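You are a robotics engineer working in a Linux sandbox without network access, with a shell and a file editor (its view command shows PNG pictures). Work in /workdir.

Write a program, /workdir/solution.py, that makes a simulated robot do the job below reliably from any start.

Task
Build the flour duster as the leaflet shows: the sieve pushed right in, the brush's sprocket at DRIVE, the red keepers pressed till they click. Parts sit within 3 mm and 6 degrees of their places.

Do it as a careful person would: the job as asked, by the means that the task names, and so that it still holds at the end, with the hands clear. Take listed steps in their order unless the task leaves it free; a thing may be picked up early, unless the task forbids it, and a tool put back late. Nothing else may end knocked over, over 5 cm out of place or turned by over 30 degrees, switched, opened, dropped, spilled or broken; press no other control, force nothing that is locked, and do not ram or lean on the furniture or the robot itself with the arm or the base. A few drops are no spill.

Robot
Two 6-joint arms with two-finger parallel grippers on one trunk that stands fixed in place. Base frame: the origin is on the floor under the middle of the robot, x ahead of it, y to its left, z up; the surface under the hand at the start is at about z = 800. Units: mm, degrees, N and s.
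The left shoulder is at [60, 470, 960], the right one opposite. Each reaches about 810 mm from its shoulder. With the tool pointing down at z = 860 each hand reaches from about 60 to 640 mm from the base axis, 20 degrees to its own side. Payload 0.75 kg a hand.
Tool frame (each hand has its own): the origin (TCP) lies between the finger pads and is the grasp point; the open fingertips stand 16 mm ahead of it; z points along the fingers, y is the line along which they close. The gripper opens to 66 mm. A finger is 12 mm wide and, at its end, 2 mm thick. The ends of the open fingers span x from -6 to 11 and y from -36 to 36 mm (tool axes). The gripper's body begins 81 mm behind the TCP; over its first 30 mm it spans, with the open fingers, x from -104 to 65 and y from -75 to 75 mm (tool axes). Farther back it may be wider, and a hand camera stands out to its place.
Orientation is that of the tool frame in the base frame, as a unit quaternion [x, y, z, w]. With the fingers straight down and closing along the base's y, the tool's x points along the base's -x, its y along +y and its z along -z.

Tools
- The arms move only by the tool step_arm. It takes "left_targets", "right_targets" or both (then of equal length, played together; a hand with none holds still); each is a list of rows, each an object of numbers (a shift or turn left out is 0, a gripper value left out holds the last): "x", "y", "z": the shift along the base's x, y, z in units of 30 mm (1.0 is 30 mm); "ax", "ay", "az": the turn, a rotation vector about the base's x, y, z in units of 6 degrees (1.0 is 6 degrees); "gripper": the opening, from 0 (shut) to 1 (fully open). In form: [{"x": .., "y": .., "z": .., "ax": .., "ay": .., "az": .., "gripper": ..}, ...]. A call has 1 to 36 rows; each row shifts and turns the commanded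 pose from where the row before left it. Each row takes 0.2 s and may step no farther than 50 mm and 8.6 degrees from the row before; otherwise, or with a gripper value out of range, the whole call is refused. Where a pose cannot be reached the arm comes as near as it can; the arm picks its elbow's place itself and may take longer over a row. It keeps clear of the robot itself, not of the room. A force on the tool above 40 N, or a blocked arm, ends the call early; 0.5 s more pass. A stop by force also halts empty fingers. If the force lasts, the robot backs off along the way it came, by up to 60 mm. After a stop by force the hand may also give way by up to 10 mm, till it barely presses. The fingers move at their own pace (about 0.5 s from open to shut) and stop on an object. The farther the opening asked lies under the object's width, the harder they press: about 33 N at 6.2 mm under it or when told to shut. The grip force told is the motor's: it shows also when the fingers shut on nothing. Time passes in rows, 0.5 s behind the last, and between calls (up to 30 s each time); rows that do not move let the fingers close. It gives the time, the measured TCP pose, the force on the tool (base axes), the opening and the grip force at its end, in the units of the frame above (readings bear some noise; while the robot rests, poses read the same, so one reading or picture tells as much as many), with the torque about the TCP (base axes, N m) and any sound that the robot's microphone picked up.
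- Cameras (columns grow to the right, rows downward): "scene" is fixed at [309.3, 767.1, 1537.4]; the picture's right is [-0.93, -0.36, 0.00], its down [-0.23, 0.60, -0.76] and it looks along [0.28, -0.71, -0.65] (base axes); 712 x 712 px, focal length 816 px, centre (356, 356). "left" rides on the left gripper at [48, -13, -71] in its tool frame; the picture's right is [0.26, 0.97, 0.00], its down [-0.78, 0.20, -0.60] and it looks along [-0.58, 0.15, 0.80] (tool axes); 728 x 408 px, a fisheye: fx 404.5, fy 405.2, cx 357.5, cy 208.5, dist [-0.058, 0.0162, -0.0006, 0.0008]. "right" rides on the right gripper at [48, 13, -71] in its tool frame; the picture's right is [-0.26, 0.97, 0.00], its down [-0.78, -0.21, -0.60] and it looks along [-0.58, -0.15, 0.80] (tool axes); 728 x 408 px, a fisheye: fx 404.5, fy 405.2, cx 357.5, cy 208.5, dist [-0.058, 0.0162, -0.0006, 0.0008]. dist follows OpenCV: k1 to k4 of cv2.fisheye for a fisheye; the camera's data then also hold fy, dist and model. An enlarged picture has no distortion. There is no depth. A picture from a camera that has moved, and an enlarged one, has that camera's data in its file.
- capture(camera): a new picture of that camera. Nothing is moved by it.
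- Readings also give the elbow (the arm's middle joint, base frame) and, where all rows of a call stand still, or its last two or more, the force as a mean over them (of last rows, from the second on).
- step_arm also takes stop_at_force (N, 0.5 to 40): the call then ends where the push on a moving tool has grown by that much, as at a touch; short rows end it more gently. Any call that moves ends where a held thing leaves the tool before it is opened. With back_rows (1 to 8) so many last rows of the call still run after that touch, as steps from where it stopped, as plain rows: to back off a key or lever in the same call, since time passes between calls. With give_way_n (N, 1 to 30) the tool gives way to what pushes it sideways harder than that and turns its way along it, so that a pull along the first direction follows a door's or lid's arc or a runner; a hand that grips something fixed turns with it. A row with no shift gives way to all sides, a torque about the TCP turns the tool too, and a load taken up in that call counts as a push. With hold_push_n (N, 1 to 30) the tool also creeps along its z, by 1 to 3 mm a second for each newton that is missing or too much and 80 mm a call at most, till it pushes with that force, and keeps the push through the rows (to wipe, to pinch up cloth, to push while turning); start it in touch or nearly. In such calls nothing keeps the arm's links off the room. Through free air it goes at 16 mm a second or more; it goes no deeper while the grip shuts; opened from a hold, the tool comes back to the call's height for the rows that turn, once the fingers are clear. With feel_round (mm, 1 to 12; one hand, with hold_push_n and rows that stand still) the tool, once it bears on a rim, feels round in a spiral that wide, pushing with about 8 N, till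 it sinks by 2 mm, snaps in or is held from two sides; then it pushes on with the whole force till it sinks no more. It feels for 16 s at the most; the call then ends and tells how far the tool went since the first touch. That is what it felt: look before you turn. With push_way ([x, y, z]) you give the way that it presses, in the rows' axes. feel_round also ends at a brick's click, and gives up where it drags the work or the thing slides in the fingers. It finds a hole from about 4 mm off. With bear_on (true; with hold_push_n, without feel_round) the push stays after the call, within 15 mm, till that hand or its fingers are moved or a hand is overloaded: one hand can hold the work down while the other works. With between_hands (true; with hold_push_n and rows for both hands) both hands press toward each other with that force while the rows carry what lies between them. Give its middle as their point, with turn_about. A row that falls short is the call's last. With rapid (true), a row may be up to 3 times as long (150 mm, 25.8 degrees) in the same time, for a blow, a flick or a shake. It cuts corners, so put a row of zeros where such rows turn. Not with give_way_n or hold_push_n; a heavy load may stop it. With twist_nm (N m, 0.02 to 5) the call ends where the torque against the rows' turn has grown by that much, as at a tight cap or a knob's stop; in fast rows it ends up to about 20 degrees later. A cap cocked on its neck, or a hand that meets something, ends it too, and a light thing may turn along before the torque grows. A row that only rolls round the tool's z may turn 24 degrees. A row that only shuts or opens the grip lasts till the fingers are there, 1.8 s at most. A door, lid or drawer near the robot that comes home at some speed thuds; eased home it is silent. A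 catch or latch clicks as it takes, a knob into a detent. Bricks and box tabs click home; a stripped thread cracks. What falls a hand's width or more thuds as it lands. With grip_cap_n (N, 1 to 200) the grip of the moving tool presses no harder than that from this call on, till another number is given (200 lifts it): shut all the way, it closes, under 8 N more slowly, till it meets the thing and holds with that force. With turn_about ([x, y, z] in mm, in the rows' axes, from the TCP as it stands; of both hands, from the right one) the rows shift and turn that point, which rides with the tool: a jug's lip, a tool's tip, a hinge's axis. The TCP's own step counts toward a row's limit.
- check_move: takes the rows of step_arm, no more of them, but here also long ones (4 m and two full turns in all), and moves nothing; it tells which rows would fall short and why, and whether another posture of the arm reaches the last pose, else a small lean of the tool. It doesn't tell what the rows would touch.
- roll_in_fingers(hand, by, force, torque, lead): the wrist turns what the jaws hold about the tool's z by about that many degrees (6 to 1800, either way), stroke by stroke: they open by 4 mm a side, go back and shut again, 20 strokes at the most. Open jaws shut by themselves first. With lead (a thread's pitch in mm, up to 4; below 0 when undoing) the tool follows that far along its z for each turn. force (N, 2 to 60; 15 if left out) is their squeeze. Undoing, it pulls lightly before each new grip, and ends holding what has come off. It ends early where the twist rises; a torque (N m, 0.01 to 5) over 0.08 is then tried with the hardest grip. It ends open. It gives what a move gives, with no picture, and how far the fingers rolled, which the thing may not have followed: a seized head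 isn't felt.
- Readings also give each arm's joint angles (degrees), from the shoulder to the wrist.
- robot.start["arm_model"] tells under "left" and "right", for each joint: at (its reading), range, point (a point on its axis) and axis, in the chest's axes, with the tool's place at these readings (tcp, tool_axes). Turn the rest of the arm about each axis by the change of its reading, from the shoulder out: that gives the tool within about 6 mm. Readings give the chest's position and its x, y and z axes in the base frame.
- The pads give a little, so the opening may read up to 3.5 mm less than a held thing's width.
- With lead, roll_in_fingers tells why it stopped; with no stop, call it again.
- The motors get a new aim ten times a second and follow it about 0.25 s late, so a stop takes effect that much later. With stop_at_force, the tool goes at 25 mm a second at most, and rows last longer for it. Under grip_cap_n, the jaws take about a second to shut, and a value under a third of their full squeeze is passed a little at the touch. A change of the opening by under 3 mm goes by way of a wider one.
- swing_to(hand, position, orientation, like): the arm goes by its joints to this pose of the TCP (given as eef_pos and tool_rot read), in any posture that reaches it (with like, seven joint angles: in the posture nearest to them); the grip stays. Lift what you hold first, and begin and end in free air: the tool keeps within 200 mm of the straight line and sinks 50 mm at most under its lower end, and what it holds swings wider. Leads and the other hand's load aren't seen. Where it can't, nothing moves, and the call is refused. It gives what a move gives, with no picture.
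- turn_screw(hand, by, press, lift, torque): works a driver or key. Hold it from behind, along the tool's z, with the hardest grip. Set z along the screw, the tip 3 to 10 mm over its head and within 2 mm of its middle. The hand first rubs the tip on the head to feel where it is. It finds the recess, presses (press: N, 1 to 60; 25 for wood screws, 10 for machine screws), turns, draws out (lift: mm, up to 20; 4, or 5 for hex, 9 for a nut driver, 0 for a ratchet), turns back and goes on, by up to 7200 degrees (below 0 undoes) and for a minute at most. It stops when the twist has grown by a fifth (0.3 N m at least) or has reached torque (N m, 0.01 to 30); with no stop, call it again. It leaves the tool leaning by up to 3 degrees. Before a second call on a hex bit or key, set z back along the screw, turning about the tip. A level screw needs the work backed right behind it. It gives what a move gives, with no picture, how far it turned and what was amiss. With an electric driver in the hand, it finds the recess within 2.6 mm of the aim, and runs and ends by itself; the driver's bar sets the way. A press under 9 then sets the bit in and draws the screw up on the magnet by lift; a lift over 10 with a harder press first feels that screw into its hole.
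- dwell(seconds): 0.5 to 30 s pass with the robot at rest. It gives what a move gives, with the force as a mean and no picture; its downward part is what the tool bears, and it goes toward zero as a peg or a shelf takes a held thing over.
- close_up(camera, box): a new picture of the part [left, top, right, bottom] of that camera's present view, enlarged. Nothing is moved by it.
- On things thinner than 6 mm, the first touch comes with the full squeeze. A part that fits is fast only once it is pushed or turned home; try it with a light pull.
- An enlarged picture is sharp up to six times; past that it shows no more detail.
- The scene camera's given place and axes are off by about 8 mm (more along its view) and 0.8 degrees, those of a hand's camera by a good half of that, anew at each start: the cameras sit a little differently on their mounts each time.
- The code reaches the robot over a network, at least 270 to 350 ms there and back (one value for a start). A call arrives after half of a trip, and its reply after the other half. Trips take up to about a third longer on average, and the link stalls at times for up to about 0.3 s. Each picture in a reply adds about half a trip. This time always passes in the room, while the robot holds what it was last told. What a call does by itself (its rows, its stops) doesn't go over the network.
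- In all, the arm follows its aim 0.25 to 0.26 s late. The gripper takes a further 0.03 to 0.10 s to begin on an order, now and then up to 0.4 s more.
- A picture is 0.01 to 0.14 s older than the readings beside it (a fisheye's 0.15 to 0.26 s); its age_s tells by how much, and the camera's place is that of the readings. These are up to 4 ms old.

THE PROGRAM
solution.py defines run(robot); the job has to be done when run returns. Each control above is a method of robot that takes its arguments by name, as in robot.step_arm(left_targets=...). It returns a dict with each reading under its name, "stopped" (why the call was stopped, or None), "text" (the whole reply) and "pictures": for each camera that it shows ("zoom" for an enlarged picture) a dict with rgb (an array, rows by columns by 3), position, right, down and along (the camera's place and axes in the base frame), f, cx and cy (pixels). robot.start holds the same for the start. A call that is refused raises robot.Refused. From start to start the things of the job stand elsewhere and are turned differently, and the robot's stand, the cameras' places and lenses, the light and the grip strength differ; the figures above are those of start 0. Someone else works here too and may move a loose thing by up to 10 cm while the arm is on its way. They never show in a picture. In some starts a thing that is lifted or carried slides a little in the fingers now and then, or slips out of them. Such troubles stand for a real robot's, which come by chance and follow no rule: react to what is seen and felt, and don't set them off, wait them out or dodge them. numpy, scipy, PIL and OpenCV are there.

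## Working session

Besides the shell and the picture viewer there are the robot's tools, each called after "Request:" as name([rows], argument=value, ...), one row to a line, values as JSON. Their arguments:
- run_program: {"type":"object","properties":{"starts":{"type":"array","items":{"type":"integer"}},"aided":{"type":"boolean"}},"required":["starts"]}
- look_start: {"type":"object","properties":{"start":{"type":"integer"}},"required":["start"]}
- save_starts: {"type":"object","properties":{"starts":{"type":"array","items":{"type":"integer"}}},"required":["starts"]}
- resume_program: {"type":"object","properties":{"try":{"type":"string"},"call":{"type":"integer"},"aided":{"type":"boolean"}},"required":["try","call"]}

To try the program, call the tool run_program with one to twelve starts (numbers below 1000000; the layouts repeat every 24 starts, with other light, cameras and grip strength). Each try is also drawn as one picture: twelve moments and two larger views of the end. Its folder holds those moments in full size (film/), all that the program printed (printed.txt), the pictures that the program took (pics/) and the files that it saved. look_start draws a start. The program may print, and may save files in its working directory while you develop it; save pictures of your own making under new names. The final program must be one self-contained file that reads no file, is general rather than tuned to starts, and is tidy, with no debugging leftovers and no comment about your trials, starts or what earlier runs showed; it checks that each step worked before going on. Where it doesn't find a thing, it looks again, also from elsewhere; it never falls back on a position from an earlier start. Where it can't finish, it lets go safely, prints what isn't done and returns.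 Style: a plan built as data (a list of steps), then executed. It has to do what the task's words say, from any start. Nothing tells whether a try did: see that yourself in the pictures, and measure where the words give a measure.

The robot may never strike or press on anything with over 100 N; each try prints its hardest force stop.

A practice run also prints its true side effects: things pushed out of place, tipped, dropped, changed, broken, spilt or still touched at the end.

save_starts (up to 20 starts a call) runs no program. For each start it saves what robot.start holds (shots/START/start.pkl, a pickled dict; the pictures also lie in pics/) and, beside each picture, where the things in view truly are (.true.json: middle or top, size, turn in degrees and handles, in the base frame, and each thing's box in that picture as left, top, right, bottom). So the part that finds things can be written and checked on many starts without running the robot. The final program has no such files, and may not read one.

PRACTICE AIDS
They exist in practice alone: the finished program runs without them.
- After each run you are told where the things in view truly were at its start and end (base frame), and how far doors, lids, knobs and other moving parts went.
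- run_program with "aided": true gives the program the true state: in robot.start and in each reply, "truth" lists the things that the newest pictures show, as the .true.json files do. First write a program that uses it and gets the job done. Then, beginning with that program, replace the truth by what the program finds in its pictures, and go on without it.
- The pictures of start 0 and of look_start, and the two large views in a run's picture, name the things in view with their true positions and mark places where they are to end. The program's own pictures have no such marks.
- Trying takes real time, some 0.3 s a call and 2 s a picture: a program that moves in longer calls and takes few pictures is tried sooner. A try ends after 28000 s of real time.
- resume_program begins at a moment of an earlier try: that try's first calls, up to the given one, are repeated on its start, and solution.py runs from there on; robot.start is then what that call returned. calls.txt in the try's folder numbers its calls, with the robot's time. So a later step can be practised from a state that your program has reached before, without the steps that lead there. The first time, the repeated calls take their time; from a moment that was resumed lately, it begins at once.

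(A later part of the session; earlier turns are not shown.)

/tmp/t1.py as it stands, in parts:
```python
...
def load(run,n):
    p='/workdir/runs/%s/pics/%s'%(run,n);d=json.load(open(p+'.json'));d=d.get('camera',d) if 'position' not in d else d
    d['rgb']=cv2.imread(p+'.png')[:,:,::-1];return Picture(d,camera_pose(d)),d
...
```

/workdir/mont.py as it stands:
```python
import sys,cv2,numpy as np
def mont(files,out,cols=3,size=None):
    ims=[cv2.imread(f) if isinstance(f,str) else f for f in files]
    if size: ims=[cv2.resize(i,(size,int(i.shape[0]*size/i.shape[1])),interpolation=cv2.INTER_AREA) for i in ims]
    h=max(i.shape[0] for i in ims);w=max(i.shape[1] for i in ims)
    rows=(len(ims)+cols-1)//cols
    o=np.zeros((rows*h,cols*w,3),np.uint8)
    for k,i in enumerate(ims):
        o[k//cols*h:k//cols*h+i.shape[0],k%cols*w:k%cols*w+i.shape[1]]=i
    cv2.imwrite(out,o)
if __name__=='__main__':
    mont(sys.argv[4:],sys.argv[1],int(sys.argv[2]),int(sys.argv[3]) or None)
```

```bash
cd /workdir && P=runs/038_start103/pics; python mont.py v/a.png 4 400 $P/204_zoom.png $P/206_zoom.png $P/210_zoom.png $P/212_zoom.png $P/215_scene.png $P/216_zoom.png $P/218_zoom.png $P/220_zoom.png $P/229_zoom.png $P/147_scene.png runs/038_start103/film/07_424s.png runs/038_start103/film/08_562s.png; cat $P/210_zoom.json; cat dev/stub.sh dev/hooks.py
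```

```text
{"position": [322.9, 196.4, 1086.1], "right": [0.7005, 0.6646, -0.26], "down": [0.6041, -0.3582, 0.7118], "along": [0.38, -0.6558, -0.6523], "f": 594.1, "cx": 388.1, "cy": 390.4, "age_s": 0.257}#!/bin/bash
# usage: stub.sh 'args to hooks.main'
cat > /workdir/solution.py <<EOT
import sys
sys.path.insert(0,'/workdir/dev')
import hooks
def run(robot): hooks.main(robot,$1)
EOT
"""dev harness: logging, checkpoints, resume. solution.py = `from hooks import run` + settings"""
import os
os.environ['OMP_NUM_THREADS']=os.environ['OPENBLAS_NUM_THREADS']='1'
import sys,pickle,time,traceback,shutil,io,glob,builtins
if not os.path.exists('src'): shutil.copytree('/workdir/src','src',ignore=shutil.ignore_patterns('__pycache__'))
sys.path.insert(0,os.path.abspath('src'))
import g_main,f_skills,e_world,d_arm,c_vision,b_models
from g_main import *
cv2.setNumThreads(1)
np.set_printoptions(precision=1,suppress=True,linewidth=200)
LOG=open('trace.txt','w',buffering=1);S=type('S',(),{})();S.n=0;S.t=0;S.truth=[];S.pic=0;S.last=None
def say(*a): print('[%d %.0fs]'%(S.n,S.t),*a,file=LOG)
NAMES={id(v):k for k,v in vars(b_models).items() if isinstance(v,(Part,Solid))}
NAMES.update({id(v.solid):k+'.solid' for k,v in vars(b_models).items() if isinstance(v,Part)})
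class Robot:
    def __init__(s,r): s.r=r;s.start=r.start;s.Refused=r.Refused;s.f=open('moves.pkl','wb')
    def __getattr__(s,name):
        def call(**k):
            r=getattr(s.r,name)(**k);S.n+=1;S.t=r.get('time_s',S.t)
            if 'pictures' in r and r.get('truth') is not None and r['pictures']: S.truth=r['truth']
            if r.get('stopped'): say('STOPPED',r['stopped'])
            if r.get('heard'): say('SOUND',r['heard'])
            for q in r:
                if 'reach' in q: say('OUT OF REACH',r[q])
            pickle.dump((S.n,name,k,{a:b for a,b in r.items() if a!='pictures'}),s.f);s.f.flush()
            return r
        return call
def vec(T): return np.r_[T[:3,3],rotvec(T)]
def where(T): return '(%.1f %.1f %.1f y%.1f t%.1f)'%(*(T[:3,3]-(0,0,800)),heading(T[:,0]),angle_between(T[:3,2],Z))
TN={'trough':'trough','sieve':'drawer','bearing':'shaft bearing','keeper':'keeper','brush':'roller','lid':'duster lid'}
OFF={'trough':(0,0,44),'brush':(5,0,0),'sieve':(0,0,7),'lid':(0,0,16)}
def err(name,part,T):
    c=apply(T,OFF.get(name,part.solid.middle));ts=[t for t in S.truth if t['name'].endswith(TN[name])]
    if not ts: return ''
    t=min(ts,key=lambda t:norm(t['centre']-c));per=360/len(part.twins)
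    return 'err %s y%.0f tilt %s'%(c-t['centre'],(heading(T[:,0])-t['yaw']+per/2)%per-per/2,t.get('tilt'))
def shot(picture,items,tag):
    S.pic+=1;os.makedirs('fits',exist_ok=True);im=picture.rgb[:,:,::-1].copy()
    for solid,T in items:
        for a in outline(solid,picture,T,500)[1]: cv2.circle(im,tuple(np.round((a-.5)*8).astype(int)),7,(255,255,0),-1,cv2.LINE_AA,3)
    name='fits/%03d_%s'%(S.n,tag);cv2.imwrite(name+'.jpg',im,[1,88])
    pickle.dump(dict(rgb=cv2.imencode('.png',picture.rgb)[1],camera=picture.camera,focal=picture.focal,centre=picture.centre,fisheye=picture.fisheye,covered=cv2.imencode('.png',picture.covered)[1],
        hiders=[(NAMES.get(id(s)) or 'FINGERS[%d]'%FINGERS.index(s),T) for s,T in picture.hiders],items=[(NAMES[id(s)],T) for s,T in items]),open(name+'.pkl','wb'))
def wrap_(cls,name,after=None,before=None):
    if not hasattr(cls,name): return
    f=getattr(cls,name)
    def g(*a,**k):
        if before: before(*a,**k)
        t=time.process_time();r=f(*a,**k)
        if after: S.dt=time.process_time()-t;after(r,*a,**k)
        return r
    setattr(cls,name,g)
def keep(r,*a,**k): S.last=r
wrap_(World,'picture',keep)
def seen(tag):
    def f(r,job,thing,cam,*a,**k):
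        say(tag,thing.name,cam.name,'%.2f'%r[0],where(r[1]),err(thing.name,thing.part,r[1]),'%.1fs'%S.dt);shot(S.last,[(thing.part.solid,r[1])],tag+'_'+thing.name)
    return f
wrap_(World,'spot',seen('spot'))
def ff(r,solid,picture,T0,*a,**k):
    thing=sys._getframe(2).f_locals['thing']
    say('refine',thing.name,'edges %.2f rating %.2f'%(r[1],rating(thing.part,picture,r[0],r[1])),where(r[0]),'moved %.1f %.1f'%gap(T0,thing.part.tidy(r[0])),err(thing.name,thing.part,r[0]));shot(picture,[(solid,r[0])],'refine_'+thing.name)
wrap_(f_skills,'free_fit',ff)
wrap_(World,'calibrate',lambda r,job,s:say('calib %.2f'%r,job.left.offsets,job.right.offsets,where(job.trough.pose),'%.1fs'%S.dt))
wrap_(World,'find_parts',lambda r,job:say('ROOM',where(job.room)))
wrap_(World,'align_camera',lambda r,job,arm:say('fix',arm.name,vec(arm.fix)))
def hb(job,arm,*a,**k): S.hold=arm.hold
def ha(r,job,arm,*a,**k):
    say('hold',arm.load.name,r,'%.2f'%S.best,'w%.1f'%arm.width,'moved',np.r_[apply(arm.hold@inverse(S.hold),PAD)-PAD,rotvec(arm.hold@inverse(S.hold))],err(arm.load.name,arm.load.part,arm.load.pose));shot(S.last,[arm.load.solid],'hold_'+arm.load.name)
wrap_(Builder,'measure_hold',ha,hb)
def cf(r,*a,**k): S.best=r[1]
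wrap_(f_skills,'close_fit',cf)
wrap_(Builder,'inspect',None)
_bo=f_skills.best_of
def bo(x):
    S.best=0;x=list(x);r=_bo(x);S.best=max(S.best,r[1]);return r
def bo(x):
    old=getattr(S,'best',0);r=_bo(x);S.best=r[1] if sys._getframe(1).f_code.co_name!='measure_hold' else max(old,r[1]);return r
f_skills.best_of=bo
def lb(job,*a,**k): S.tr=job.trough.pose
def la(r,job,cam,thing,*a,**k):
    at=pose(job.trough.pose[:3,:3],thing.middle)
    say('trough by',cam.name,'%.2f'%S.best,'moved',vec(inverse(at)@job.trough.pose@inverse(S.tr)@at),where(job.trough.pose),err('trough',TROUGH,job.trough.pose))
    h=r.hiders;r.hiders=h[:-1]+[thing.solid];shot(r,[job.trough.solid],'lineup');r.hiders=h
wrap_(Builder,'view_of_trough',la,lb)
def ia(r,job,thing,f,cam):
    say('INSPECT',thing.name,cam.name,'%.2f'%S.best,vec(inverse(job.trough.pose@thing.seat)@thing.pose),err(thing.name,thing.part,thing.pose));shot(S.last,[thing.solid],'inspect')
wrap_(Builder,'inspect',ia)
wrap_(Builder,'misfit',lambda r,job,t,f,T:say('  MISFIT',np.array(r),vec(inverse(t.seat)@T)))
wrap_(Builder,'enter',None,lambda job,arm,*a:say('  fused',err(arm.load.name,arm.load.part,arm.tcp@arm.hold),'trough',err('trough',TROUGH,job.trough.pose)))
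wrap_(Builder,'sighting',lambda r,*a:say('  ray',r.ray.round(2).tolist()))
def sb(arm,*a,**k): S.n0=S.n
wrap_(Arm,'reach',lambda r,arm,T,*a,**k:S.n>S.n0 and say('  reach',S.n-S.n0,arm.miss(T)@T[:3,:3],a),sb)
wrap_(Arm,'home_in',lambda r,arm,T,way,axes,*a,**k:say('  home_in',r,S.n-S.n0,arm.miss(T)@axes,rotvec(T@inverse(arm.tcp))),sb)
wrap_(Builder,'leave',None,lambda job,arm,f,tw:arm.load.part in LAID and say('  LEAVE',arm.load.name,-arm.miss(job.tool_at(arm,f,tw,(0,0,0)))@job.trough.pose[:3,:3]))
wrap_(World,'gets_past',lambda r,*a:r or say('  NOT PAST %.1fs'%S.dt))
wrap_(Builder,'centre_brush',None,lambda *a:say('CENTRE BRUSH'))
wrap_(Builder,'free_up',None,lambda job,t:say('FREE UP',t.name))
wrap_(Builder,'press_again',None,lambda *a:say('PRESS AGAIN'))
wrap_(Arm,'feel_in',lambda r,arm,*a,**k:say('  FEEL',[l for l in arm.reply['text'].split('\n') if not l.startswith(('left','right','chest','time'))]))
def fa(r,arm,path,*a,**k):
    if k.get('pressing'): say('  push lag',path[-1][:3,3]-arm.tcp[:3,3],'F',arm.reply[arm.name+'_contact_force'],'w',arm.width)
wrap_(Arm,'follow',fa)
def tk(job,thing,arm,g): say('take',thing.name,arm.name,'w%.0f'%g.width,'pad',apply(g.pose,PAD),'tilt %.0f'%angle_between((thing.pose@g.pose)[:3,2],-Z),'q',arm.backward(thing.pose@g.pose).round())
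wrap_(Builder,'take',lambda r,job,thing,arm,g:say('  took w',arm.width),tk)
wrap_(Builder,'set_down',None,lambda job,arm,T:say('set_down',arm.load.name,where(T),'q',arm.backward(T@inverse(arm.hold)).round()))
wrap_(Builder,'move_aside',lambda r,*a:say('move_aside %.1fs'%S.dt))
wrap_(Builder,'stroke',lambda r,job,path:say('stroke',len(r.goal),'of',len(path),'to',where(r.goal[-1]),'goal',where(path[-1])))
wrap_(Builder,'line_up',None,lambda job,arm,f,tw:say('insert',arm.load.name,'q',arm.backward(job.trough.pose@f.seat@tw@inverse(arm.hold)).round()))
class Pk(pickle.Pickler):
    def persistent_id(s,o):
        if isinstance(o,Robot): return 'robot'
        if o is FITTINGS: return 'FITTINGS'
        if isinstance(o,Fitting): return 'FITTINGS[%d]'%[id(f) for f in FITTINGS].index(id(o))
        if isinstance(o,Picture): return ('lens',o.camera,dict(rgb=np.zeros((*o.size[::-1],3),np.uint8)[:0].tolist(),size=o.size,f=o.focal[0],fy=o.focal[1],cx=o.centre[0],cy=o.centre[1],dist=o.fisheye,model='fisheye' if o.fisheye is not None else None))
        return NAMES.get(id(o)) if isinstance(o,(Part,Solid)) else None
class Un(pickle.Unpickler):
    def persistent_load(s,k):
        if k=='robot': return S.robot
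        if k[0]=='lens': return Picture({**k[2],'rgb':np.zeros((*k[2]['size'][::-1],3),np.uint8)},k[1])
        return eval(k)
def checkpoint(job,i): Pk(open('ck_%d.pkl'%i,'wb')).dump((job,S.n));say('== step',i,PLAN[i][0] if i<len(PLAN) else 'end')
def printed(*a):
    if sys.exc_info()[0] not in (None,Setback): say('Error',traceback.format_exc())
    say('PRINT',*a)
    if not S.quiet: builtins.print(*a)
g_main.print=f_skills.print=e_world.print=printed
def main(robot,resume=None,upto=99,extra=None,quiet=False,begin=None,tries=6):
    S.robot=robot=Robot(robot);i0=0;S.quiet=quiet
    try:
        if resume:
            d,i0=resume;job,S.n=Un(open('/workdir/runs/%s/ck_%d.pkl'%(d,i0),'rb')).load()
        else: job=Builder(robot,FITTINGS)
        if begin: begin(job)
        for i,(name,step) in list(enumerate(PLAN))[i0:upto]:
            checkpoint(job,i)
            if not carry_out(job,name,step,tries):
                printed('Not done:',name)
                if hasattr(job,'give_up'): job.give_up()
                break
        else: checkpoint(job,i+1) if upto>i0 else 0
        if extra: extra(job)
    except Exception:
        say(traceback.format_exc());print(traceback.format_exc()[-500:])
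    say('cpu %.0f'%time.process_time())
def forced_drops(table):
    """dev: let go of a part at its hover pose, once, to practise the recovery"""
    start=int(os.getcwd().split('start')[-1]);todo=[table[start]] if start in table else []
    def after(r,job,arm,f,tw):
        if todo and arm.load.name==todo[0][0]:
            say('FORCED DROP',todo[0]);off=todo.pop()[1]
            if any(off): arm.go(shift(*job.trough.pose[:3,:3]@off)@arm.tcp)
            arm.jaws(arm.width+14);arm.go(shift(z=25)@arm.tcp);arm.jaws(0);arm.go(shift(z=-25)@arm.tcp);raise Setback('forced drop')
    return lambda job: wrap_(Builder,'line_up',after)
```

View /workdir/v/a.png

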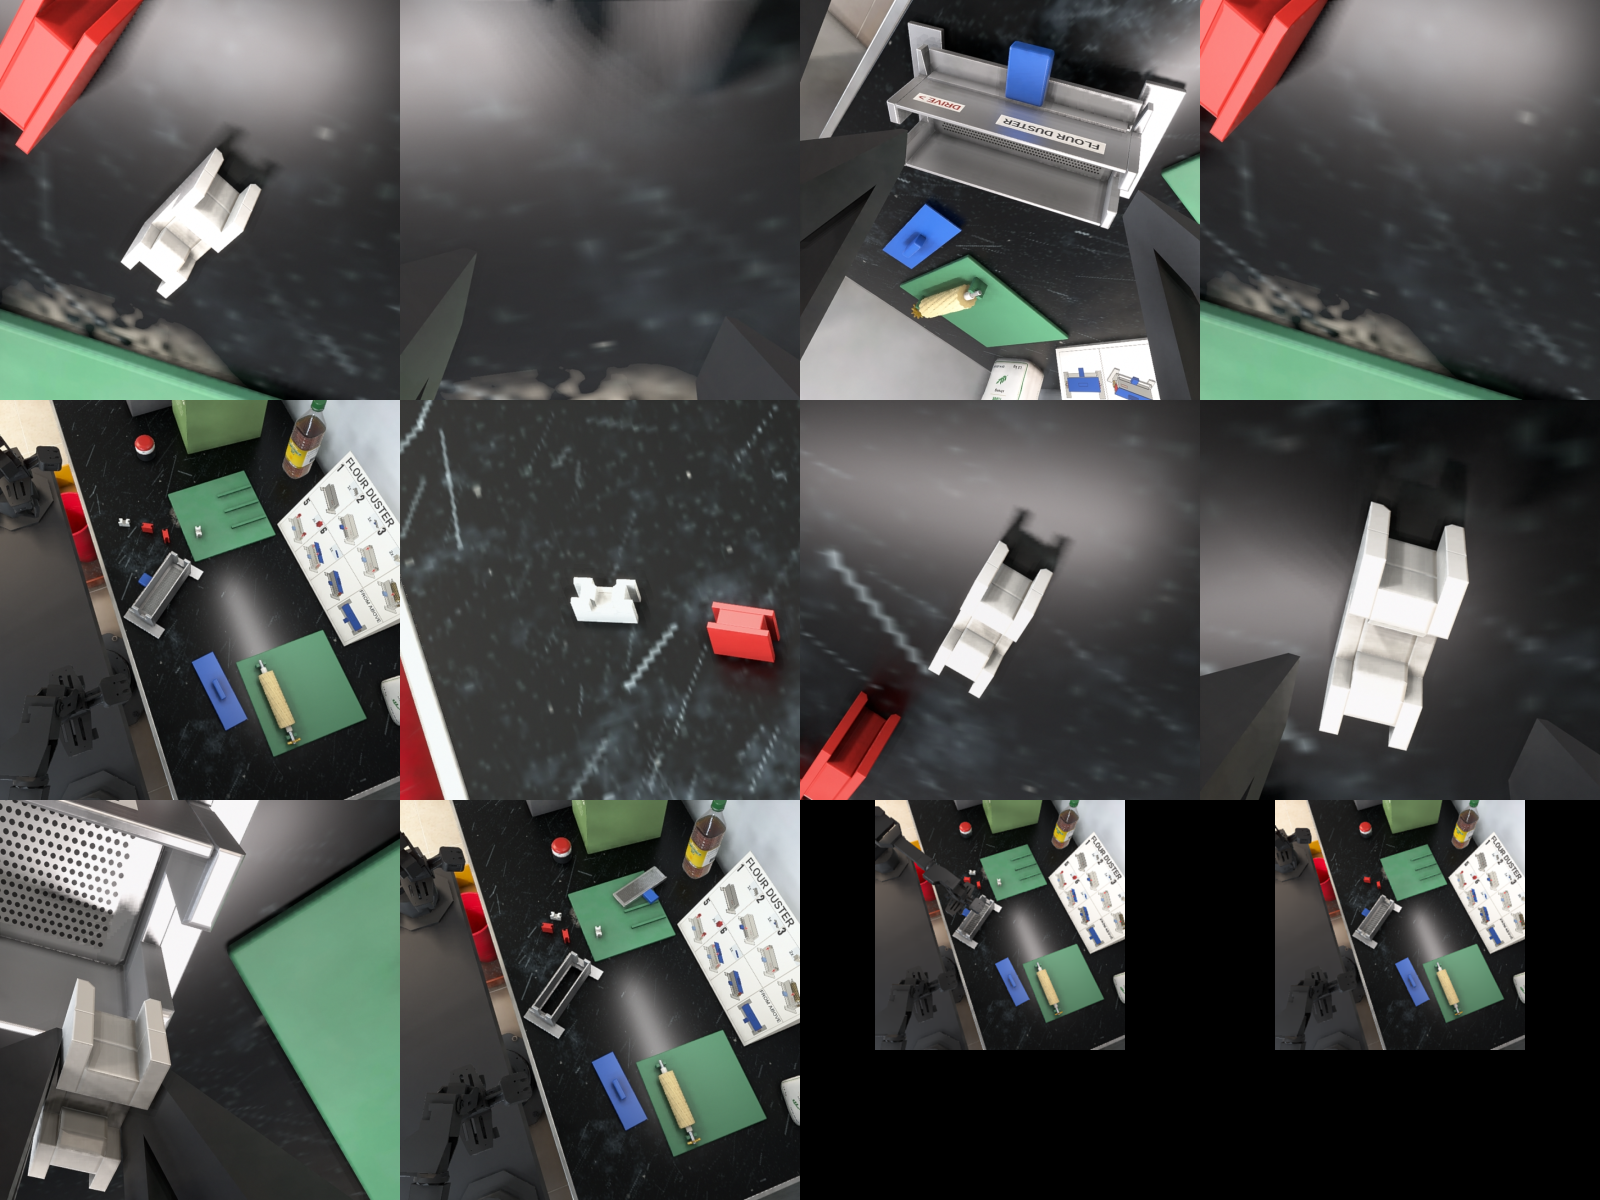

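```bash
cd /workdir && cat > dev/timer.py <<'E'
import sys,glob,cv2,numpy as np
d=sys.argv[1]
for f in sorted(glob.glob(d+'/pics/*scene.png'))+sorted(glob.glob(d+'/film/*.png')):
    im=cv2.imread(f);s=712/im.shape[0];h=cv2.cvtColor(im,cv2.COLOR_BGR2HSV)
    m=(((h[...,0]<8)|(h[...,0]>172))&(h[...,1]>130)&(h[...,2]>90)).astype(np.uint8);m[int(140/s):]=0;m[:,:int(180/s)]=0;m[:,int(400/s):]=0
    n,l,st,c=cv2.connectedComponentsWithStats(m)
    if n>1:
        i=1+st[1:,4].argmax();print(f.split('/',2)[2],im.shape,(c[i]*s).round(1),int(st[i,4]*s*s))
    else: print(f,'none')
E
python dev/timer.py runs/038_start103; python - <<'E'
import json,glob
for f in sorted(glob.glob('/workdir/runs/038_start103/pics/*.json')):
    d=json.load(open(f));print(f.split('/')[-1][:-5],d['position'],d['along'])
E
```

```text
pics/000_scene.png (712, 712, 3) [286.6  80.2] 734
pics/009_scene.png (712, 712, 3) [286.6  80.3] 733
pics/039_scene.png (712, 712, 3) [286.6  80.2] 732
pics/040_scene.png (712, 712, 3) [286.6  80.3] 732
pics/041_scene.png (712, 712, 3) [286.6  80.2] 731
pics/147_scene.png (712, 712, 3) [286.7  80.2] 729
pics/215_scene.png (712, 712, 3) [256.6  75.7] 732
pics/293_scene.png (712, 712, 3) [256.5  75.7] 730
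pics/313_scene.png (712, 712, 3) [256.5  75.7] 732
runs/038_start103/film/00_0s.png none
runs/038_start103/film/01_49s.png none
runs/038_start103/film/02_84s.png none
runs/038_start103/film/03_111s.png none
runs/038_start103/film/04_169s.png none
runs/038_start103/film/05_244s.png none
runs/038_start103/film/06_301s.png none
runs/038_start103/film/07_424s.png none
runs/038_start103/film/08_562s.png none
runs/038_start103/film/09_670s.png none
runs/038_start103/film/10_749s.png none
runs/038_start103/film/11_861s.png none
000_left [289.9, 90.0, 1112.8] [0.5691, 0.1608, -0.8064]
000_right [303.1, -214.4, 1153.4] [0.567, -0.1554, -0.8089]
000_scene [353.7, -372.8, 1838.7] [0.1129, 0.3014, -0.9468]
002_left [294.0, 189.6, 1073.0] [0.9808, 0.1436, 0.1323]
005_right [294.2, -189.5, 1070.2] [0.9808, -0.1393, 0.1364]
009_scene [353.7, -372.8, 1838.7] [0.1129, 0.3014, -0.9468]
010_zoom [353.7, -372.8, 1838.7] [0.1129, 0.3014, -0.9468]
011_zoom [353.7, -372.8, 1838.7] [0.1129, 0.3014, -0.9468]
012_zoom [353.7, -372.8, 1838.7] [0.1129, 0.3014, -0.9468]
015_zoom [297.1, 64.0, 1060.9] [0.5671, -0.5876, -0.5772]
017_zoom [348.3, 233.3, 1053.2] [0.2817, -0.9003, -0.3318]
020_zoom [128.9, 44.6, 1050.6] [0.8798, -0.3761, -0.2907]
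023_zoom [473.3, 106.6, 1069.7] [-0.1787, -0.7779, -0.6024]
027_right [278.8, -203.6, 1072.9] [0.6504, 0.3622, -0.6677]
030_zoom [285.2, 29.9, 1072.8] [0.4824, -0.5366, -0.6924]
033_zoom [515.3, -284.6, 1066.3] [-0.2923, 0.8161, -0.4986]
036_zoom [352.3, -160.2, 1114.9] [0.3015, 0.4422, -0.8447]
039_scene [353.7, -372.8, 1838.7] [0.1129, 0.3014, -0.9468]
040_scene [353.7, -372.8, 1838.7] [0.1129, 0.3014, -0.9468]
041_scene [353.7, -372.8, 1838.7] [0.1129, 0.3014, -0.9468]
042_zoom [353.7, -372.8, 1838.7] [0.1129, 0.3014, -0.9468]
043_zoom [353.7, -372.8, 1838.7] [0.1129, 0.3014, -0.9468]
044_zoom [353.7, -372.8, 1838.7] [0.1129, 0.3014, -0.9468]
045_zoom [353.7, -372.8, 1838.7] [0.1129, 0.3014, -0.9468]
047_zoom [353.7, -372.8, 1838.7] [0.1129, 0.3014, -0.9468]
048_zoom [353.7, -372.8, 1838.7] [0.1129, 0.3014, -0.9468]
050_zoom [353.7, -372.8, 1838.7] [0.1129, 0.3014, -0.9468]
053_zoom [302.9, 203.6, 946.1] [0.673, -0.3549, -0.6489]
056_zoom [407.4, 177.4, 940.2] [-0.1859, -0.5393, -0.8213]
063_zoom [361.9, 255.2, 923.6] [0.5924, -0.1324, -0.7946]
071_zoom [372.3, 91.8, 945.2] [0.6691, -0.3868, -0.6346]
074_zoom [382.5, 91.8, 889.7] [0.6767, -0.625, -0.3892]
083_zoom [472.3, 357.1, 882.3] [-0.3474, -0.8455, -0.4054]
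093_right [492.7, -103.2, 981.6] [-0.7221, 0.143, -0.6768]
111_zoom [259.7, -111.2, 1074.0] [0.5726, 0.4905, -0.6569]
113_right [291.9, -54.8, 982.4] [0.6463, 0.43, -0.6303]
124_zoom [259.2, -111.2, 1088.3] [0.5863, 0.5105, -0.629]
128_zoom [564.6, 294.8, 993.1] [0.8262, -0.078, -0.5579]
130_left [638.5, 219.4, 952.8] [0.0434, -0.0996, -0.9941]
145_zoom [254.6, -130.9, 1057.2] [0.4522, 0.6689, -0.59]
147_scene [353.7, -372.8, 1838.7] [0.1129, 0.3014, -0.9468]
148_zoom [353.7, -372.8, 1838.7] [0.1129, 0.3014, -0.9468]
150_zoom [559.7, 304.4, 994.0] [0.8265, -0.0735, -0.5581]
152_left [633.9, 225.4, 953.0] [0.0344, -0.1074, -0.9936]
163_left [342.0, 474.4, 942.1] [-0.1966, -0.0351, -0.9799]
167_zoom [257.7, -129.1, 1055.8] [0.4581, 0.6678, -0.5866]
171_left [334.0, 300.4, 965.1] [0.1922, 0.0892, -0.9773]
178_zoom [168.0, 342.4, 1030.2] [0.8292, 0.1572, -0.5363]
181_left [422.2, 394.8, 928.9] [-0.5711, -0.1157, -0.8126]
189_zoom [211.1, -134.2, 993.6] [0.5813, 0.7414, -0.3353]
195_zoom [210.9, -135.2, 992.0] [0.5811, 0.7398, -0.3393]
200_zoom [210.8, -135.3, 991.2] [0.5813, 0.7387, -0.3414]
204_zoom [336.0, 314.7, 952.6] [0.7706, -0.1131, -0.6272]
206_zoom [372.9, 309.4, 910.8] [0.7481, -0.2723, -0.6052]
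210_zoom [322.9, 196.4, 1086.1] [0.38, -0.6558, -0.6523]
212_zoom [337.7, 319.0, 949.6] [0.7717, -0.1119, -0.626]
215_scene [353.7, -372.8, 1838.7] [0.1129, 0.3014, -0.9468]
216_zoom [353.7, -372.8, 1838.7] [0.1129, 0.3014, -0.9468]
218_zoom [241.8, 339.3, 945.5] [0.7331, -0.1932, -0.6522]
220_zoom [285.1, 309.0, 918.2] [0.7, -0.1412, -0.7001]
229_zoom [397.5, 101.6, 1015.3] [0.5507, -0.435, -0.7123]
241_zoom [410.3, 120.2, 974.9] [0.5679, -0.4214, -0.707]
244_zoom [444.1, 219.6, 961.0] [0.7654, -0.1574, -0.624]
246_zoom [554.5, 252.1, 914.8] [-0.0332, -0.7671, -0.6406]
257_zoom [279.8, 16.9, 1016.8] [0.6179, -0.4937, -0.6119]
272_zoom [249.9, 18.2, 960.0] [0.6084, -0.5163, -0.6027]
276_zoom [380.7, -384.6, 1022.1] [0.7981, 0.1421, -0.5855]
278_right [552.5, -456.1, 922.4] [0.1994, 0.8718, -0.4475]
290_zoom [255.4, 154.6, 1077.7] [0.6212, -0.4421, -0.647]
293_scene [353.7, -372.8, 1838.7] [0.1129, 0.3014, -0.9468]
294_zoom [353.7, -372.8, 1838.7] [0.1129, 0.3014, -0.9468]
296_zoom [377.2, -385.1, 1019.3] [0.8028, 0.1354, -0.5807]
298_right [551.3, -454.7, 921.3] [0.1932, 0.8728, -0.448]
311_zoom [256.8, 155.0, 1078.2] [0.6209, -0.4393, -0.6492]
313_scene [353.7, -372.8, 1838.7] [0.1129, 0.3014, -0.9468]
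314_zoom [353.7, -372.8, 1838.7] [0.1129, 0.3014, -0.9468]
316_zoom [380.8, -387.5, 1018.5] [0.7974, 0.1319, -0.5889]
318_right [552.9, -453.8, 921.0] [0.1957, 0.8762, -0.4404]
325_zoom [288.7, 340.6, 1087.7] [0.3169, -0.8774, -0.3602]
328_zoom [525.4, 234.2, 1033.9] [-0.4685, -0.8119, -0.3484]
335_zoom [525.4, 233.8, 1032.6] [-0.4696, -0.8117, -0.3474]
338_zoom [220.3, -42.9, 1086.7] [0.718, 0.2005, -0.6664]
341_zoom [304.5, 295.9, 948.7] [0.7352, -0.2055, -0.6459]
344_zoom [334.9, 274.6, 926.1] [0.7405, -0.2616, -0.619]
352_zoom [392.4, 108.5, 1026.0] [0.605, -0.505, -0.6155]
366_zoom [402.4, 135.8, 994.9] [0.6045, -0.5173, -0.6058]
368_zoom [347.6, 249.8, 960.7] [0.7469, -0.2144, -0.6295]
370_zoom [454.6, 276.5, 927.1] [0.0129, -0.7709, -0.6369]
378_zoom [278.5, 17.7, 1028.6] [0.6118, -0.4936, -0.6181]
387_zoom [250.5, 18.9, 997.3] [0.608, -0.5169, -0.6025]
389_zoom [257.8, 154.3, 1071.7] [0.6434, -0.4522, -0.6177]
392_zoom [263.8, -346.8, 1002.3] [0.7354, 0.3339, -0.5897]
394_right [433.7, -378.6, 910.6] [0.1138, 0.8797, -0.4618]
401_zoom [167.0, 270.5, 1095.4] [0.6723, -0.6718, -0.3109]
404_zoom [525.1, 234.1, 1036.4] [-0.4716, -0.8059, -0.3579]
410_zoom [525.6, 234.0, 1036.2] [-0.4723, -0.8058, -0.3572]
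413_zoom [224.1, -39.1, 1101.4] [0.7159, 0.2105, -0.6658]
```

```bash
cd /workdir && sed -n 1,360p src/f_skills.py
```

```text
from e_world import *
# ---------------------------------------------------------------- handling the parts

# seat: the part's pose in the trough. out: the way back out of it, in the trough's axes. The part is measured at
# hover, lined up at ready, has entered after the places of inside and is pushed on to home: these are offsets from
# the seat; what is laid in is not pushed. slack: how well it must be lined up. spare: how much the fingers
# open to let go. watched: from how many sides the other hand's camera looks on; with none, the hand's own does.
Fitting = collections.namedtuple('Fitting', 'part seat out hover ready inside home slack spare watched')
Sighting = collections.namedtuple('Sighting', 'pose ray')
Move = collections.namedtuple('Move', 'arm grip goal')

WORK = (385.0, 50.0, -146.0)
BEFORE = 38
OUTLINE = Solid([box(-120, 120, -60, 60, 0, 88)], step=10)
FOREGROUND = Solid([box(-90, 90, -165, 0, 0, 88)], step=10)


def fused(sightings):
    """The pose that agrees best with sightings from several sides, each trusted little along its ray."""
    base = sightings[0].pose
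    weights = [np.eye(3) - 0.97 * np.outer(ray, ray) for _, ray in sightings]
    place = np.linalg.solve(sum(weights), sum(weight @ T[:3, 3] for weight, (T, _) in zip(weights, sightings)))
    return pose(rot(np.mean([rotvec(T @ inverse(base)) for T, _ in sightings], 0)) @ base[:3, :3], place)


class Builder(World):
    def __init__(self, robot, fittings):
        super().__init__(robot)
        self.fittings, self.work, self.reserved = fittings, flat(*WORK[:2], TABLE, WORK[2]), []
        self.trough_doubted, self.waiting = False, []

    # ---- choosing grips and places

    def holder(self, thing):
        return next((arm for arm in self.arms if arm.load is thing), None)

    def assembly(self, fitting):
        """The trough and all that is in it by the time of a fitting, in the trough's frame."""
        earlier = itertools.takewhile(lambda other: other is not fitting, self.fittings)
        return [(TROUGH.solid, np.eye(4))] + [(other.part.solid, other.seat) for other in earlier]

    def enters(self, fitting, twin, grip, margin=0.5):
        """Whether the hand has room to put a part in with this grip, and to let go."""
        end = shift(z=max(fitting.home[2], 0)) @ fitting.seat @ twin @ grip.pose
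        return clearance(hand_at(end, grip.width + 2.5), self.assembly(fitting), 0.5) >= margin

    def has_room(self, thing, T, grip, margin):
        """Whether the open hand has room round a thing that lies at T."""
        hand, itself = hand_at(T @ grip.pose, grip.opening), [] if self.holder(thing) else [(thing.part.solid, T)]
        palm = [(SLIM_PALM, T @ grip.pose @ shift(z=z)) for z in (0, -BEFORE)]
        return (corners_of(hand)[:, 2].min() > TABLE + 0.5
                and clearance(hand, itself + [(BOARD, S) for S in self.boards], 0.5) >= 0.5
                and clearance(palm, self.fence) >= max(2 * margin, 1)
                and clearance(hand, [other.solid for other in self.loose(thing)], margin) >= margin)

    def moves(self, thing, goals, costs, margin, grips=None):
        """Moves that take a thing to one of these poses, the easiest first."""
        holder, ranked, grips = self.holder(thing), [], grips or thing.part.grips
        if holder:
            grips = [Grip(inverse(holder.hold), holder.width + 1.5, min(holder.width + 10, WIDE), 0)]
        poses = np.array([grip.pose for grip in grips])
        for arm in [holder] if holder else self.arms:
            taking = np.zeros(1) if holder else arm.strain(thing.pose @ poses) + [thing.cost(grip) for grip in grips]
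            usable = (index for index in np.argsort(taking) if taking[index] < np.inf
                      and (holder or self.has_room(thing, thing.pose, grips[index], margin)))
            for index in itertools.islice(usable, 60):
                total = taking[index] + arm.strain(goals @ poses[index]) + costs
                ranked += [(total[row], Move(arm, grips[index], row))
                           for row in np.argsort(total)[:200] if total[row] < np.inf]
        return [move for _, move in sorted(ranked, key=first)]

    def askew(self, thing):
        """Grips that meet a small part at an angle; it turns between the pads."""
        turned = []
        for angle, grip in itertools.product((-36, -24, -12, 12, 24, 36), thing.part.grips * (thing.part in SMALL)):
            pads, R = apply(grip.pose, PAD), rot(thing.pose[2, :3] * angle)
            turned.append(Grip(pose(R, pads - R @ pads) @ grip.pose, grip.width, grip.opening + abs(angle) / 4,
                               grip.cost + (angle / 18) ** 2))
        return turned

    def within_reach(self, thing):
        return bool(self.moves(thing, thing.pose[None], np.zeros(1), 5))

    def move_in(self, thing, fitting):
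        """A move that fits the thing straight away, if there is one. Its goal is the twin to be used."""
        twins = thing.part.twins
        seats = np.array([shift(z=8) @ self.trough.pose @ shift(*fitting.ready) @ fitting.seat @ twin for twin in twins])
        return next((move._replace(goal=twins[move.goal]) for move in self.moves(thing, seats, np.zeros(len(seats)), 2)
                     if self.enters(fitting, twins[move.goal], move.grip)), None)

    def onward(self, part, places, fitting):
        """How much trouble it will be to fit a part from each of these poses."""
        trouble = np.full(len(places), np.inf)
        upright = np.array([grip.pose for grip in part.grips if grip.pose[2, 2] < -0.6 and grip.cost < 5][::3])
        final = [(grip, twin) for grip in part.grips if grip.pose[2, 2] < -0.6 for twin in part.twins]
        for arm in self.arms:
            strains = arm.strain(np.array([self.work @ fitting.seat @ twin @ grip.pose for grip, twin in final]))
            ranked = sorted(zip(strains + [grip.cost for grip, _ in final], final), key=first)
            good = list(itertools.islice(((cost, grip.pose) for cost, (grip, twin) in ranked
                                          if cost < np.inf and self.enters(fitting, twin, grip)), 5))
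            if good:
                far = np.linalg.norm(places[:, :2, 3] - arm.shoulder[:2], axis=1) / 100
                direct = (arm.strain(places[:, None] @ np.array([T for _, T in good])) + [cost for cost, _ in good]).min(1)
                trouble = np.min([trouble, direct, 16 + far + arm.strain(places[:, None] @ upright).min(1), 45 + 3 * far], 0)
        return trouble

    def barred_to(self, thing):
        """Where a thing is not to lie. The room before the trough's front is kept for the sieve, till that is in."""
        kept = any(other.part is SIEVE and other.seat is None and other is not thing for other in self.things)
        return [entry for entry in self.reserved if kept or entry[0] is not FOREGROUND]

    def move_aside(self, thing, fitting):
        """A move that sets the thing down out of the way, where it is easier to fit from, if there is one.
        With no fitting it is set down just as it is held."""
        part, solid, holder = thing.part, thing.part.solid, self.holder(thing)
        rests = part.rests if thing.pose[2, 2] < 0.6 else part.rests[:1]
        rotations = turns(rests, 15) if fitting else turns([thing.pose[:3, :3]], 30)
        lying = np.array([pose(R, (*-(R @ solid.middle)[:2], -(solid.corners @ R[2]).min())) for R in rotations])
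        spots = np.array([shift(x, y, TABLE) for x in range(265, 640, 35) for y in range(-420, 520, 35)])
        places = (spots[:, None] @ lying).reshape(-1, 4, 4)
        filling = np.array(list(itertools.product(*(np.linspace(low, high, int((high - low) / 25) + 2)
                                                    for low, high in zip(solid.low, solid.high)))))
        covered = filling @ places[:, :3, :3].swapaxes(1, 2) + places[:, None, :3, 3]
        taken = self.obstacles(thing) + self.barred_to(thing) + self.fence
        free = np.minimum(self.free_at(covered, taken), self.inset(covered)).min(1)
        places, covered, free = places[free > 18], covered[free > 18], free[free > 18]
        costs = np.linalg.norm(places[:, :3, 3] - thing.pose[:3, 3], axis=1) / 150 + np.maximum(30 - free, 0) / 2
        costs += np.maximum(90 - self.free_at(covered, self.fence).min(1), 0) / 12
        costs += 3 * (np.abs(places[:, 2, 1]) > 0.9)
        for earlier in thing.rested:
            alike = np.abs(places[:, :3, :3] - earlier[:3, :3]).max((1, 2)) < 0.5
            costs += 8 * alike * (np.linalg.norm(places[:, :3, 3] - earlier[:3, 3], axis=1) < 60)
        if fitting:
            costs += self.onward(part, places, fitting)
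        if holder:
            raised = np.minimum(sunk(places @ inverse(holder.hold)), 8)
            places[:, 2, 3], costs = places[:, 2, 3] + raised, costs + 3 * raised
        for margin, grips in ((5, None), (5, self.askew(thing)), (0.5, part.grips + self.askew(thing))):
            for move in self.moves(thing, places, costs, margin, grips):
                if self.has_room(thing, places[move.goal], move.grip, 8):
                    return move._replace(goal=places[move.goal])
        return self.move_aside(thing, None) if fitting and holder else None

    def blockers(self, thing):
        """The hand at the grip that the fewest things keep it from, and those things."""
        others, ranked = [other for other in self.loose(thing) if other.seat is None], []
        for arm, grip, _ in self.moves(thing, thing.pose[None], np.zeros(1), -np.inf, thing.part.grips + self.askew(thing)):
            hand = hand_at(thing.pose @ grip.pose, grip.opening)
            near = [other for other in others if clearance(hand, [other.solid], 6) < 6]
            if near and not any(other in self.waiting for other in near):
                ranked.append((len(near) + len(ranked) / 50, hand, near))
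        if not ranked:
            raise Setback('no hand can take the %s' % thing.name)
        return min(ranked, key=first)[1:]

    # ---- taking and setting down

    def take(self, thing, arm, grip):
        """Has a last look at a thing from just before the fingers, and grips it."""
        self.travel(arm, thing.pose @ grip.pose @ shift(z=-BEFORE), grip.opening)
        part = thing.part
        picture = self.picture(arm, around(thing.middle, part.solid.radius + 10), thing)
        T, edges = free_fit(part.solid, picture, thing.pose, (2.5, 3, 4, 4) if part in SMALL else (3, 3, 1.5, 1.5), 3)
        moved, _ = gap(part.tidy(T) @ grip.pose, thing.pose @ grip.pose)
        if rating(part, picture, T, edges) < 1.1 and edges < 0.45 or moved > 9:
            raise Setback('the %s is not where it was' % thing.name)
        self.put(thing, part.tidy(T))
        self.close_on(thing, arm, grip)

    def close_on(self, thing, arm, grip):
        """Goes in with the open fingers, unless they land on something, and shuts them."""
        target = thing.pose @ grip.pose
        before = target @ shift(z=-20)
        for _ in range(3):
            if grip.opening - grip.width < 8:
                arm.home_in(before, target[:3, 2], target[:3, :3], (3, 0.7, 6))
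            else:
                arm.go(before)
                arm.reach(before, 2)
            arm.go(target, pace=7, pressing=True)
            _, aside, short = arm.miss(target) @ target[:3, :3]
            if short < 9 and abs(aside) < (grip.opening - grip.width) / 2 + 2:
                break
        else:
            thing.misses[grip.width] += 1
            arm.go(before @ shift(z=-15))
            raise Setback('the fingers do not get round the %s' % thing.name)
        arm.push = np.zeros(6)
        arm.reach(target @ shift(z=0.5), 1.3, 2)
        miss = inverse(arm.tcp) @ target
        miss[1, 3] = 0
        arm.jaws(0)
        axes = np.vstack([grip.pose[:3, :3], -grip.pose[:3, :3]])
        square = axes[axes[:, 1].argmax()] if thing.part in SMALL else Y
        if not -4.5 < arm.width - grip.width < 2.5 + angle_between(square, Y) / 2.5:
            thing.misses[grip.width] += 1
            self.release(arm, grip.opening)
            raise Setback('the fingers missed the %s' % thing.name)
        turned = pose(rot(np.degrees(np.cross(square, Y)) * (arm.width < grip.width + 0.5)))
        arm.hold = miss @ shift(*PAD) @ turned @ shift(*-PAD) @ inverse(grip.pose)
        arm.load, arm.gripped, arm.setbacks = thing, arm.width, 0

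    def lift(self, arm):
        """Raises what is held; a sieve that lies under the trough's front wall is first drawn out."""
        solid, T = arm.load.part.solid, arm.tcp @ arm.hold
        if arm.load.part is SIEVE and clearance([(solid, shift(z=z) @ T) for z in (5, 10, 16, 22)], [self.trough.solid]) < 0:
            within = apply(inverse(self.trough.pose) @ T, solid.corners)[:, 1].max() + 40
            arm.go(shift(*self.front * np.clip(within, 0, 80)) @ arm.tcp, pace=6)
        arm.go(shift(z=22) @ arm.tcp)

    def release(self, arm, opening, back=35):
        """Opens the fingers and draws them back."""
        if arm.load:
            self.put(arm.load, arm.tcp @ arm.hold)
        arm.load = None
        arm.jaws(opening)
        arm.go(arm.tcp @ shift(z=-back))

    def measure_hold(self, arm, picture=None, doubt=(1.5, 0.6, 1.5, 1.5, 4, 1.5)):
        """Measures how the thing lies in the fingers: it may have slid, or swung round the line between the pads.
        Gives whether it could be made out."""
        thing, pads = arm.load, arm.tcp @ shift(*PAD)
        if arm.emptied:
            raise Setback('the %s has slipped out of the fingers' % thing.name)
        thing.pose = arm.tcp @ arm.hold
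        picture = picture or self.picture(arm, around(thing.middle, thing.part.solid.radius + 15), thing)
        T, edges = close_fit(thing.part.solid, picture, thing.pose, doubt, pads)
        for angles in ((-15, 0, 15), (-60, -45, -30, 30, 45, 60)):
            other, match = best_of(fit(thing.part.solid, picture, pads @ turn(Y, angle) @ inverse(pads) @ thing.pose,
                                       np.maximum(doubt, (5, 1, 5, 3, 7, 3)), pads, 48) for angle in angles)
            if match > edges + 0.05 + 0.002 * gap(T, other)[1]:
                T, edges = other, match
            if edges > 0.38:
                break
        if edges > 0.25:
            thing.pose = thing.part.tidy(T)
            arm.hold = inverse(arm.tcp) @ thing.pose
        return edges > 0.25

    def set_down(self, arm, place):
        thing = arm.load
        self.travel(arm, shift(z=18) @ place @ inverse(arm.hold))
        if arm.setbacks < 4:
            self.measure_hold(arm)
        target = place @ inverse(arm.hold)
        if sunk(target) > 4 or arm.strain(shift(z=sunk(target)) @ target) == np.inf:
            raise Setback('the %s has shifted in the fingers' % thing.name)
        target = shift(z=sunk(target)) @ target
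        arm.reach(shift(z=10) @ target, 3)
        arm.go(shift(z=-0.5) @ target, pace=4, pressing=True)
        if arm.miss(target)[2] < -2.5:
            arm.go(shift(z=arm.miss(target)[2]) @ arm.tcp, pace=4, pressing=True)
        arm.relax()
        thing.rested.append(place)
        self.release(arm, arm.width + 12)

    def put_aside(self, thing, fitting):
        move = self.move_aside(thing, fitting)
        if move is None and not self.holder(thing):
            self.free_up(thing)
            self.examine(thing)
            move = self.move_aside(thing, fitting)
        if move and not move.arm.load:
            self.take(thing, move.arm, move.grip)
            self.lift(move.arm)
            if gap(move.arm.hold, inverse(move.grip.pose))[1] > 8:
                thing.pose = move.arm.tcp @ move.arm.hold
                move = self.move_aside(thing, fitting)
        if move is None:
            raise Setback('there is no way to put the %s aside' % thing.name)
        self.set_down(move.arm, move.goal)

    def fitting_of(self, thing):
        return next(fitting for fitting in self.fittings if fitting.part is thing.part)

    def free_up(self, thing):
        """Clears away what keeps the hands from a thing."""
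        hand, blockers = self.blockers(thing)
        reserved, waiting = self.reserved, self.waiting
        self.reserved, self.waiting = reserved + hand, waiting + [thing]
        try:
            for other in sorted(blockers, key=lambda other: other is not self.trough):
                self.examine(other)
                if other is self.trough:
                    self.slide_trough(self.haul_path(self.stands_clear_of(hand + [thing.solid])))
                else:
                    self.put_aside(other, self.fitting_of(other))
        finally:
            self.reserved, self.waiting = reserved, waiting

    # ---- bringing the trough within reach

    def haul_path(self, goals):
        """Trough poses from where it stands to one of these (x, y, heading), clear of the boards and of most parts."""
        start = np.array([*self.trough.pose[:2, 3], heading(self.trough.pose[:, 0])])
        fitted = [thing for thing in self.things if thing.seat is not None]
        obstacles = [(apply(T, solid.skin[::len(solid.skin) // 70 + 1])[:, :2], solid is BOARD)
                     for solid, T in self.obstacles(self.trough, *fitted)]
        chance, best = np.random.default_rng(0), (np.inf,)
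        for trial in range(500):
            goal = np.array(goals[trial % len(goals)], float)
            goal[2] = start[2] + wrap(goal[2] - start[2])
            via = start + (goal - start) * np.r_[[chance.uniform(0.3, 1)] * 2, chance.uniform(0, 1)]
            via += chance.normal(size=3) * (15, 30, 25) * chance.uniform(0, 1) * min(norm(goal - start) / 150, 1)
            legs = [(a, b, norm((b - a) * (1, 1, 2.2))) for a, b in ((start, via), (via, goal))]
            path = np.vstack([np.linspace(a, b, int(length / 12) + 2)[1:] for a, b, length in legs])
            c, s = np.cos(np.radians(path[:, 2:])), np.sin(np.radians(path[:, 2:]))
            reach = 120 * np.abs(c[:, 0]) + 60 * np.abs(s[:, 0])
            cost = sum(length for _, _, length in legs) / 100 + norm(goal[:2] - goals[0][:2]) / 12
            cost += np.maximum(reach - 10 - self.inset(path), 0).max() + np.maximum(self.inset(path) + reach - 540, 0).mean()
            for points, board in obstacles:
                dx, dy = points[:, 0] - path[:, :1], points[:, 1] - path[:, 1:2]
                apart = np.maximum(np.abs(dx * c + dy * s) - 120, np.abs(dy * c - dx * s) - 60).min(1)
                cost += (np.maximum(16 - apart, 0) ** 2).sum() / 100 if board else 2.0 * (apart.min() < 14)
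            best = min(best, (cost, trial, path))
        return [flat(x, y, TABLE, yaw) for x, y, yaw in best[2]]

    def stroke(self, path):
        """The grip that takes the trough farthest along a path, as a move whose goal is that much of the path."""
        poses, ranked = np.array([self.trough.pose] + path), []
        for arm in self.arms:
            strains = arm.strain(poses[:, None] @ np.array([grip.pose for grip in TROUGH.grips]))
            for grip, strain in zip(TROUGH.grips, strains.T):
                steps = int(np.cumprod(strain < np.inf).sum()) - 1
                steps = min(steps, 7 if grip.cost > 2 else 14 if grip.cost else steps)
                if steps > 0:
                    ranked.append((strain[0] + strain[:steps + 1].mean() + 2 * self.trough.cost(grip) - 0.7 * steps,
                                   Move(arm, grip, path[:steps])))
        for _, move in sorted(ranked, key=first):
            if self.has_room(self.trough, self.trough.pose, move.grip, 1):
                return move
        raise Setback('no hand can take the trough')

    def slide_trough(self, path):
        """Slides the trough along a path as far as one grip takes it."""
        arm, grip, stretch = self.stroke(path)
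        self.take(self.trough, arm, grip)
        try:
            arm.follow([T @ grip.pose for T in stretch], pressing=True)
            for _ in range(2):
                if max(gap(arm.tcp, stretch[-1] @ grip.pose)) > 4:
                    arm.go(stretch[-1] @ grip.pose, pressing=True)
            arm.relax()
        finally:
            self.release(arm, grip.opening)
        self.examine(self.trough)

    def stands_clear_of(self, solids):
        """The nearest stands (x, y, heading) for the trough that keep it well away from these solids."""
        here, ranked = self.trough.pose, []
        others = [thing.solid for thing in self.loose(self.trough) if thing.seat is None] + [(BOARD, T) for T in self.boards]
        for dx, dy in itertools.product(range(-160, 161, 20), repeat=2):
            there = shift(dx, dy) @ here
            if clearance([(OUTLINE, there)], solids, 20) >= 20 and self.inset(apply(there, OUTLINE.corners)).min() > 0:
                crowded = sum(clearance([(OUTLINE, there)], [other], 12) < 12 for other in others)
                ranked.append((np.hypot(dx, dy) + dx / 2 + 150 * crowded, np.r_[there[:2, 3], heading(here[:, 0])]))
        if not ranked:
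            raise Setback('the trough cannot make way')
        return [stand for _, stand in sorted(ranked, key=first)[:3]]
```

```bash
cd /workdir && P=runs/038_start103/pics; python mont.py v/a.png 4 420 $P/128_zoom.png $P/130_left.png $P/145_zoom.png $P/147_scene.png $P/150_zoom.png $P/152_left.png $P/163_left.png $P/167_zoom.png $P/171_left.png $P/178_zoom.png $P/181_left.png $P/189_zoom.png; awk '$2>240 && $2<425' runs/038_start103/calls.txt | tr '\n' ';'
```

```text
92 240.9 s step_arm;93 242.2 s step_arm;94 243.7 s step_arm;95 245.1 s step_arm;96 246.4 s step_arm;97 248.1 s step_arm;98 249.8 s step_arm;99 251.7 s step_arm;100 252.1 s close_up;101 258.4 s step_arm;102 262.5 s step_arm;103 263.0 s close_up;104 270.1 s step_arm;105 270.5 s capture;106 272.3 s step_arm;107 273.7 s step_arm;108 275.6 s step_arm;109 276.8 s step_arm;110 278.1 s step_arm;111 279.4 s step_arm;112 280.9 s step_arm;113 283.7 s step_arm;114 284.8 s step_arm;115 285.9 s step_arm;116 291.6 s step_arm;117 295.1 s step_arm;118 295.4 s close_up;119 300.5 s step_arm;120 300.9 s capture;121 301.7 s close_up;122 307.2 s step_arm;123 307.5 s close_up;124 314.8 s step_arm;125 315.1 s capture;126 317.0 s step_arm;127 318.7 s step_arm;128 319.9 s step_arm;129 321.2 s step_arm;130 322.5 s step_arm;131 323.9 s step_arm;132 332.6 s step_arm;133 335.9 s step_arm;134 336.3 s capture;135 338.0 s step_arm;136 339.2 s step_arm;137 342.8 s step_arm;138 343.1 s close_up;139 348.1 s step_arm;140 355.8 s step_arm;141 356.2 s capture;142 358.1 s step_arm;143 359.8 s step_arm;144 361.1 s step_arm;145 362.4 s step_arm;146 364.0 s step_arm;147 367.8 s step_arm;148 368.1 s close_up;149 376.1 s step_arm;150 376.5 s capture;151 378.4 s step_arm;152 380.1 s step_arm;153 381.4 s step_arm;154 382.6 s step_arm;155 384.2 s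 step_arm;156 391.1 s step_arm;157 394.6 s step_arm;158 394.9 s close_up;159 399.1 s step_arm;160 401.0 s step_arm;161 402.9 s step_arm;162 405.5 s step_arm;163 405.9 s close_up;164 411.5 s step_arm;165 412.8 s step_arm;166 414.1 s step_arm;167 416.2 s step_arm;168 416.6 s close_up;169 423.8 s step_arm;
```

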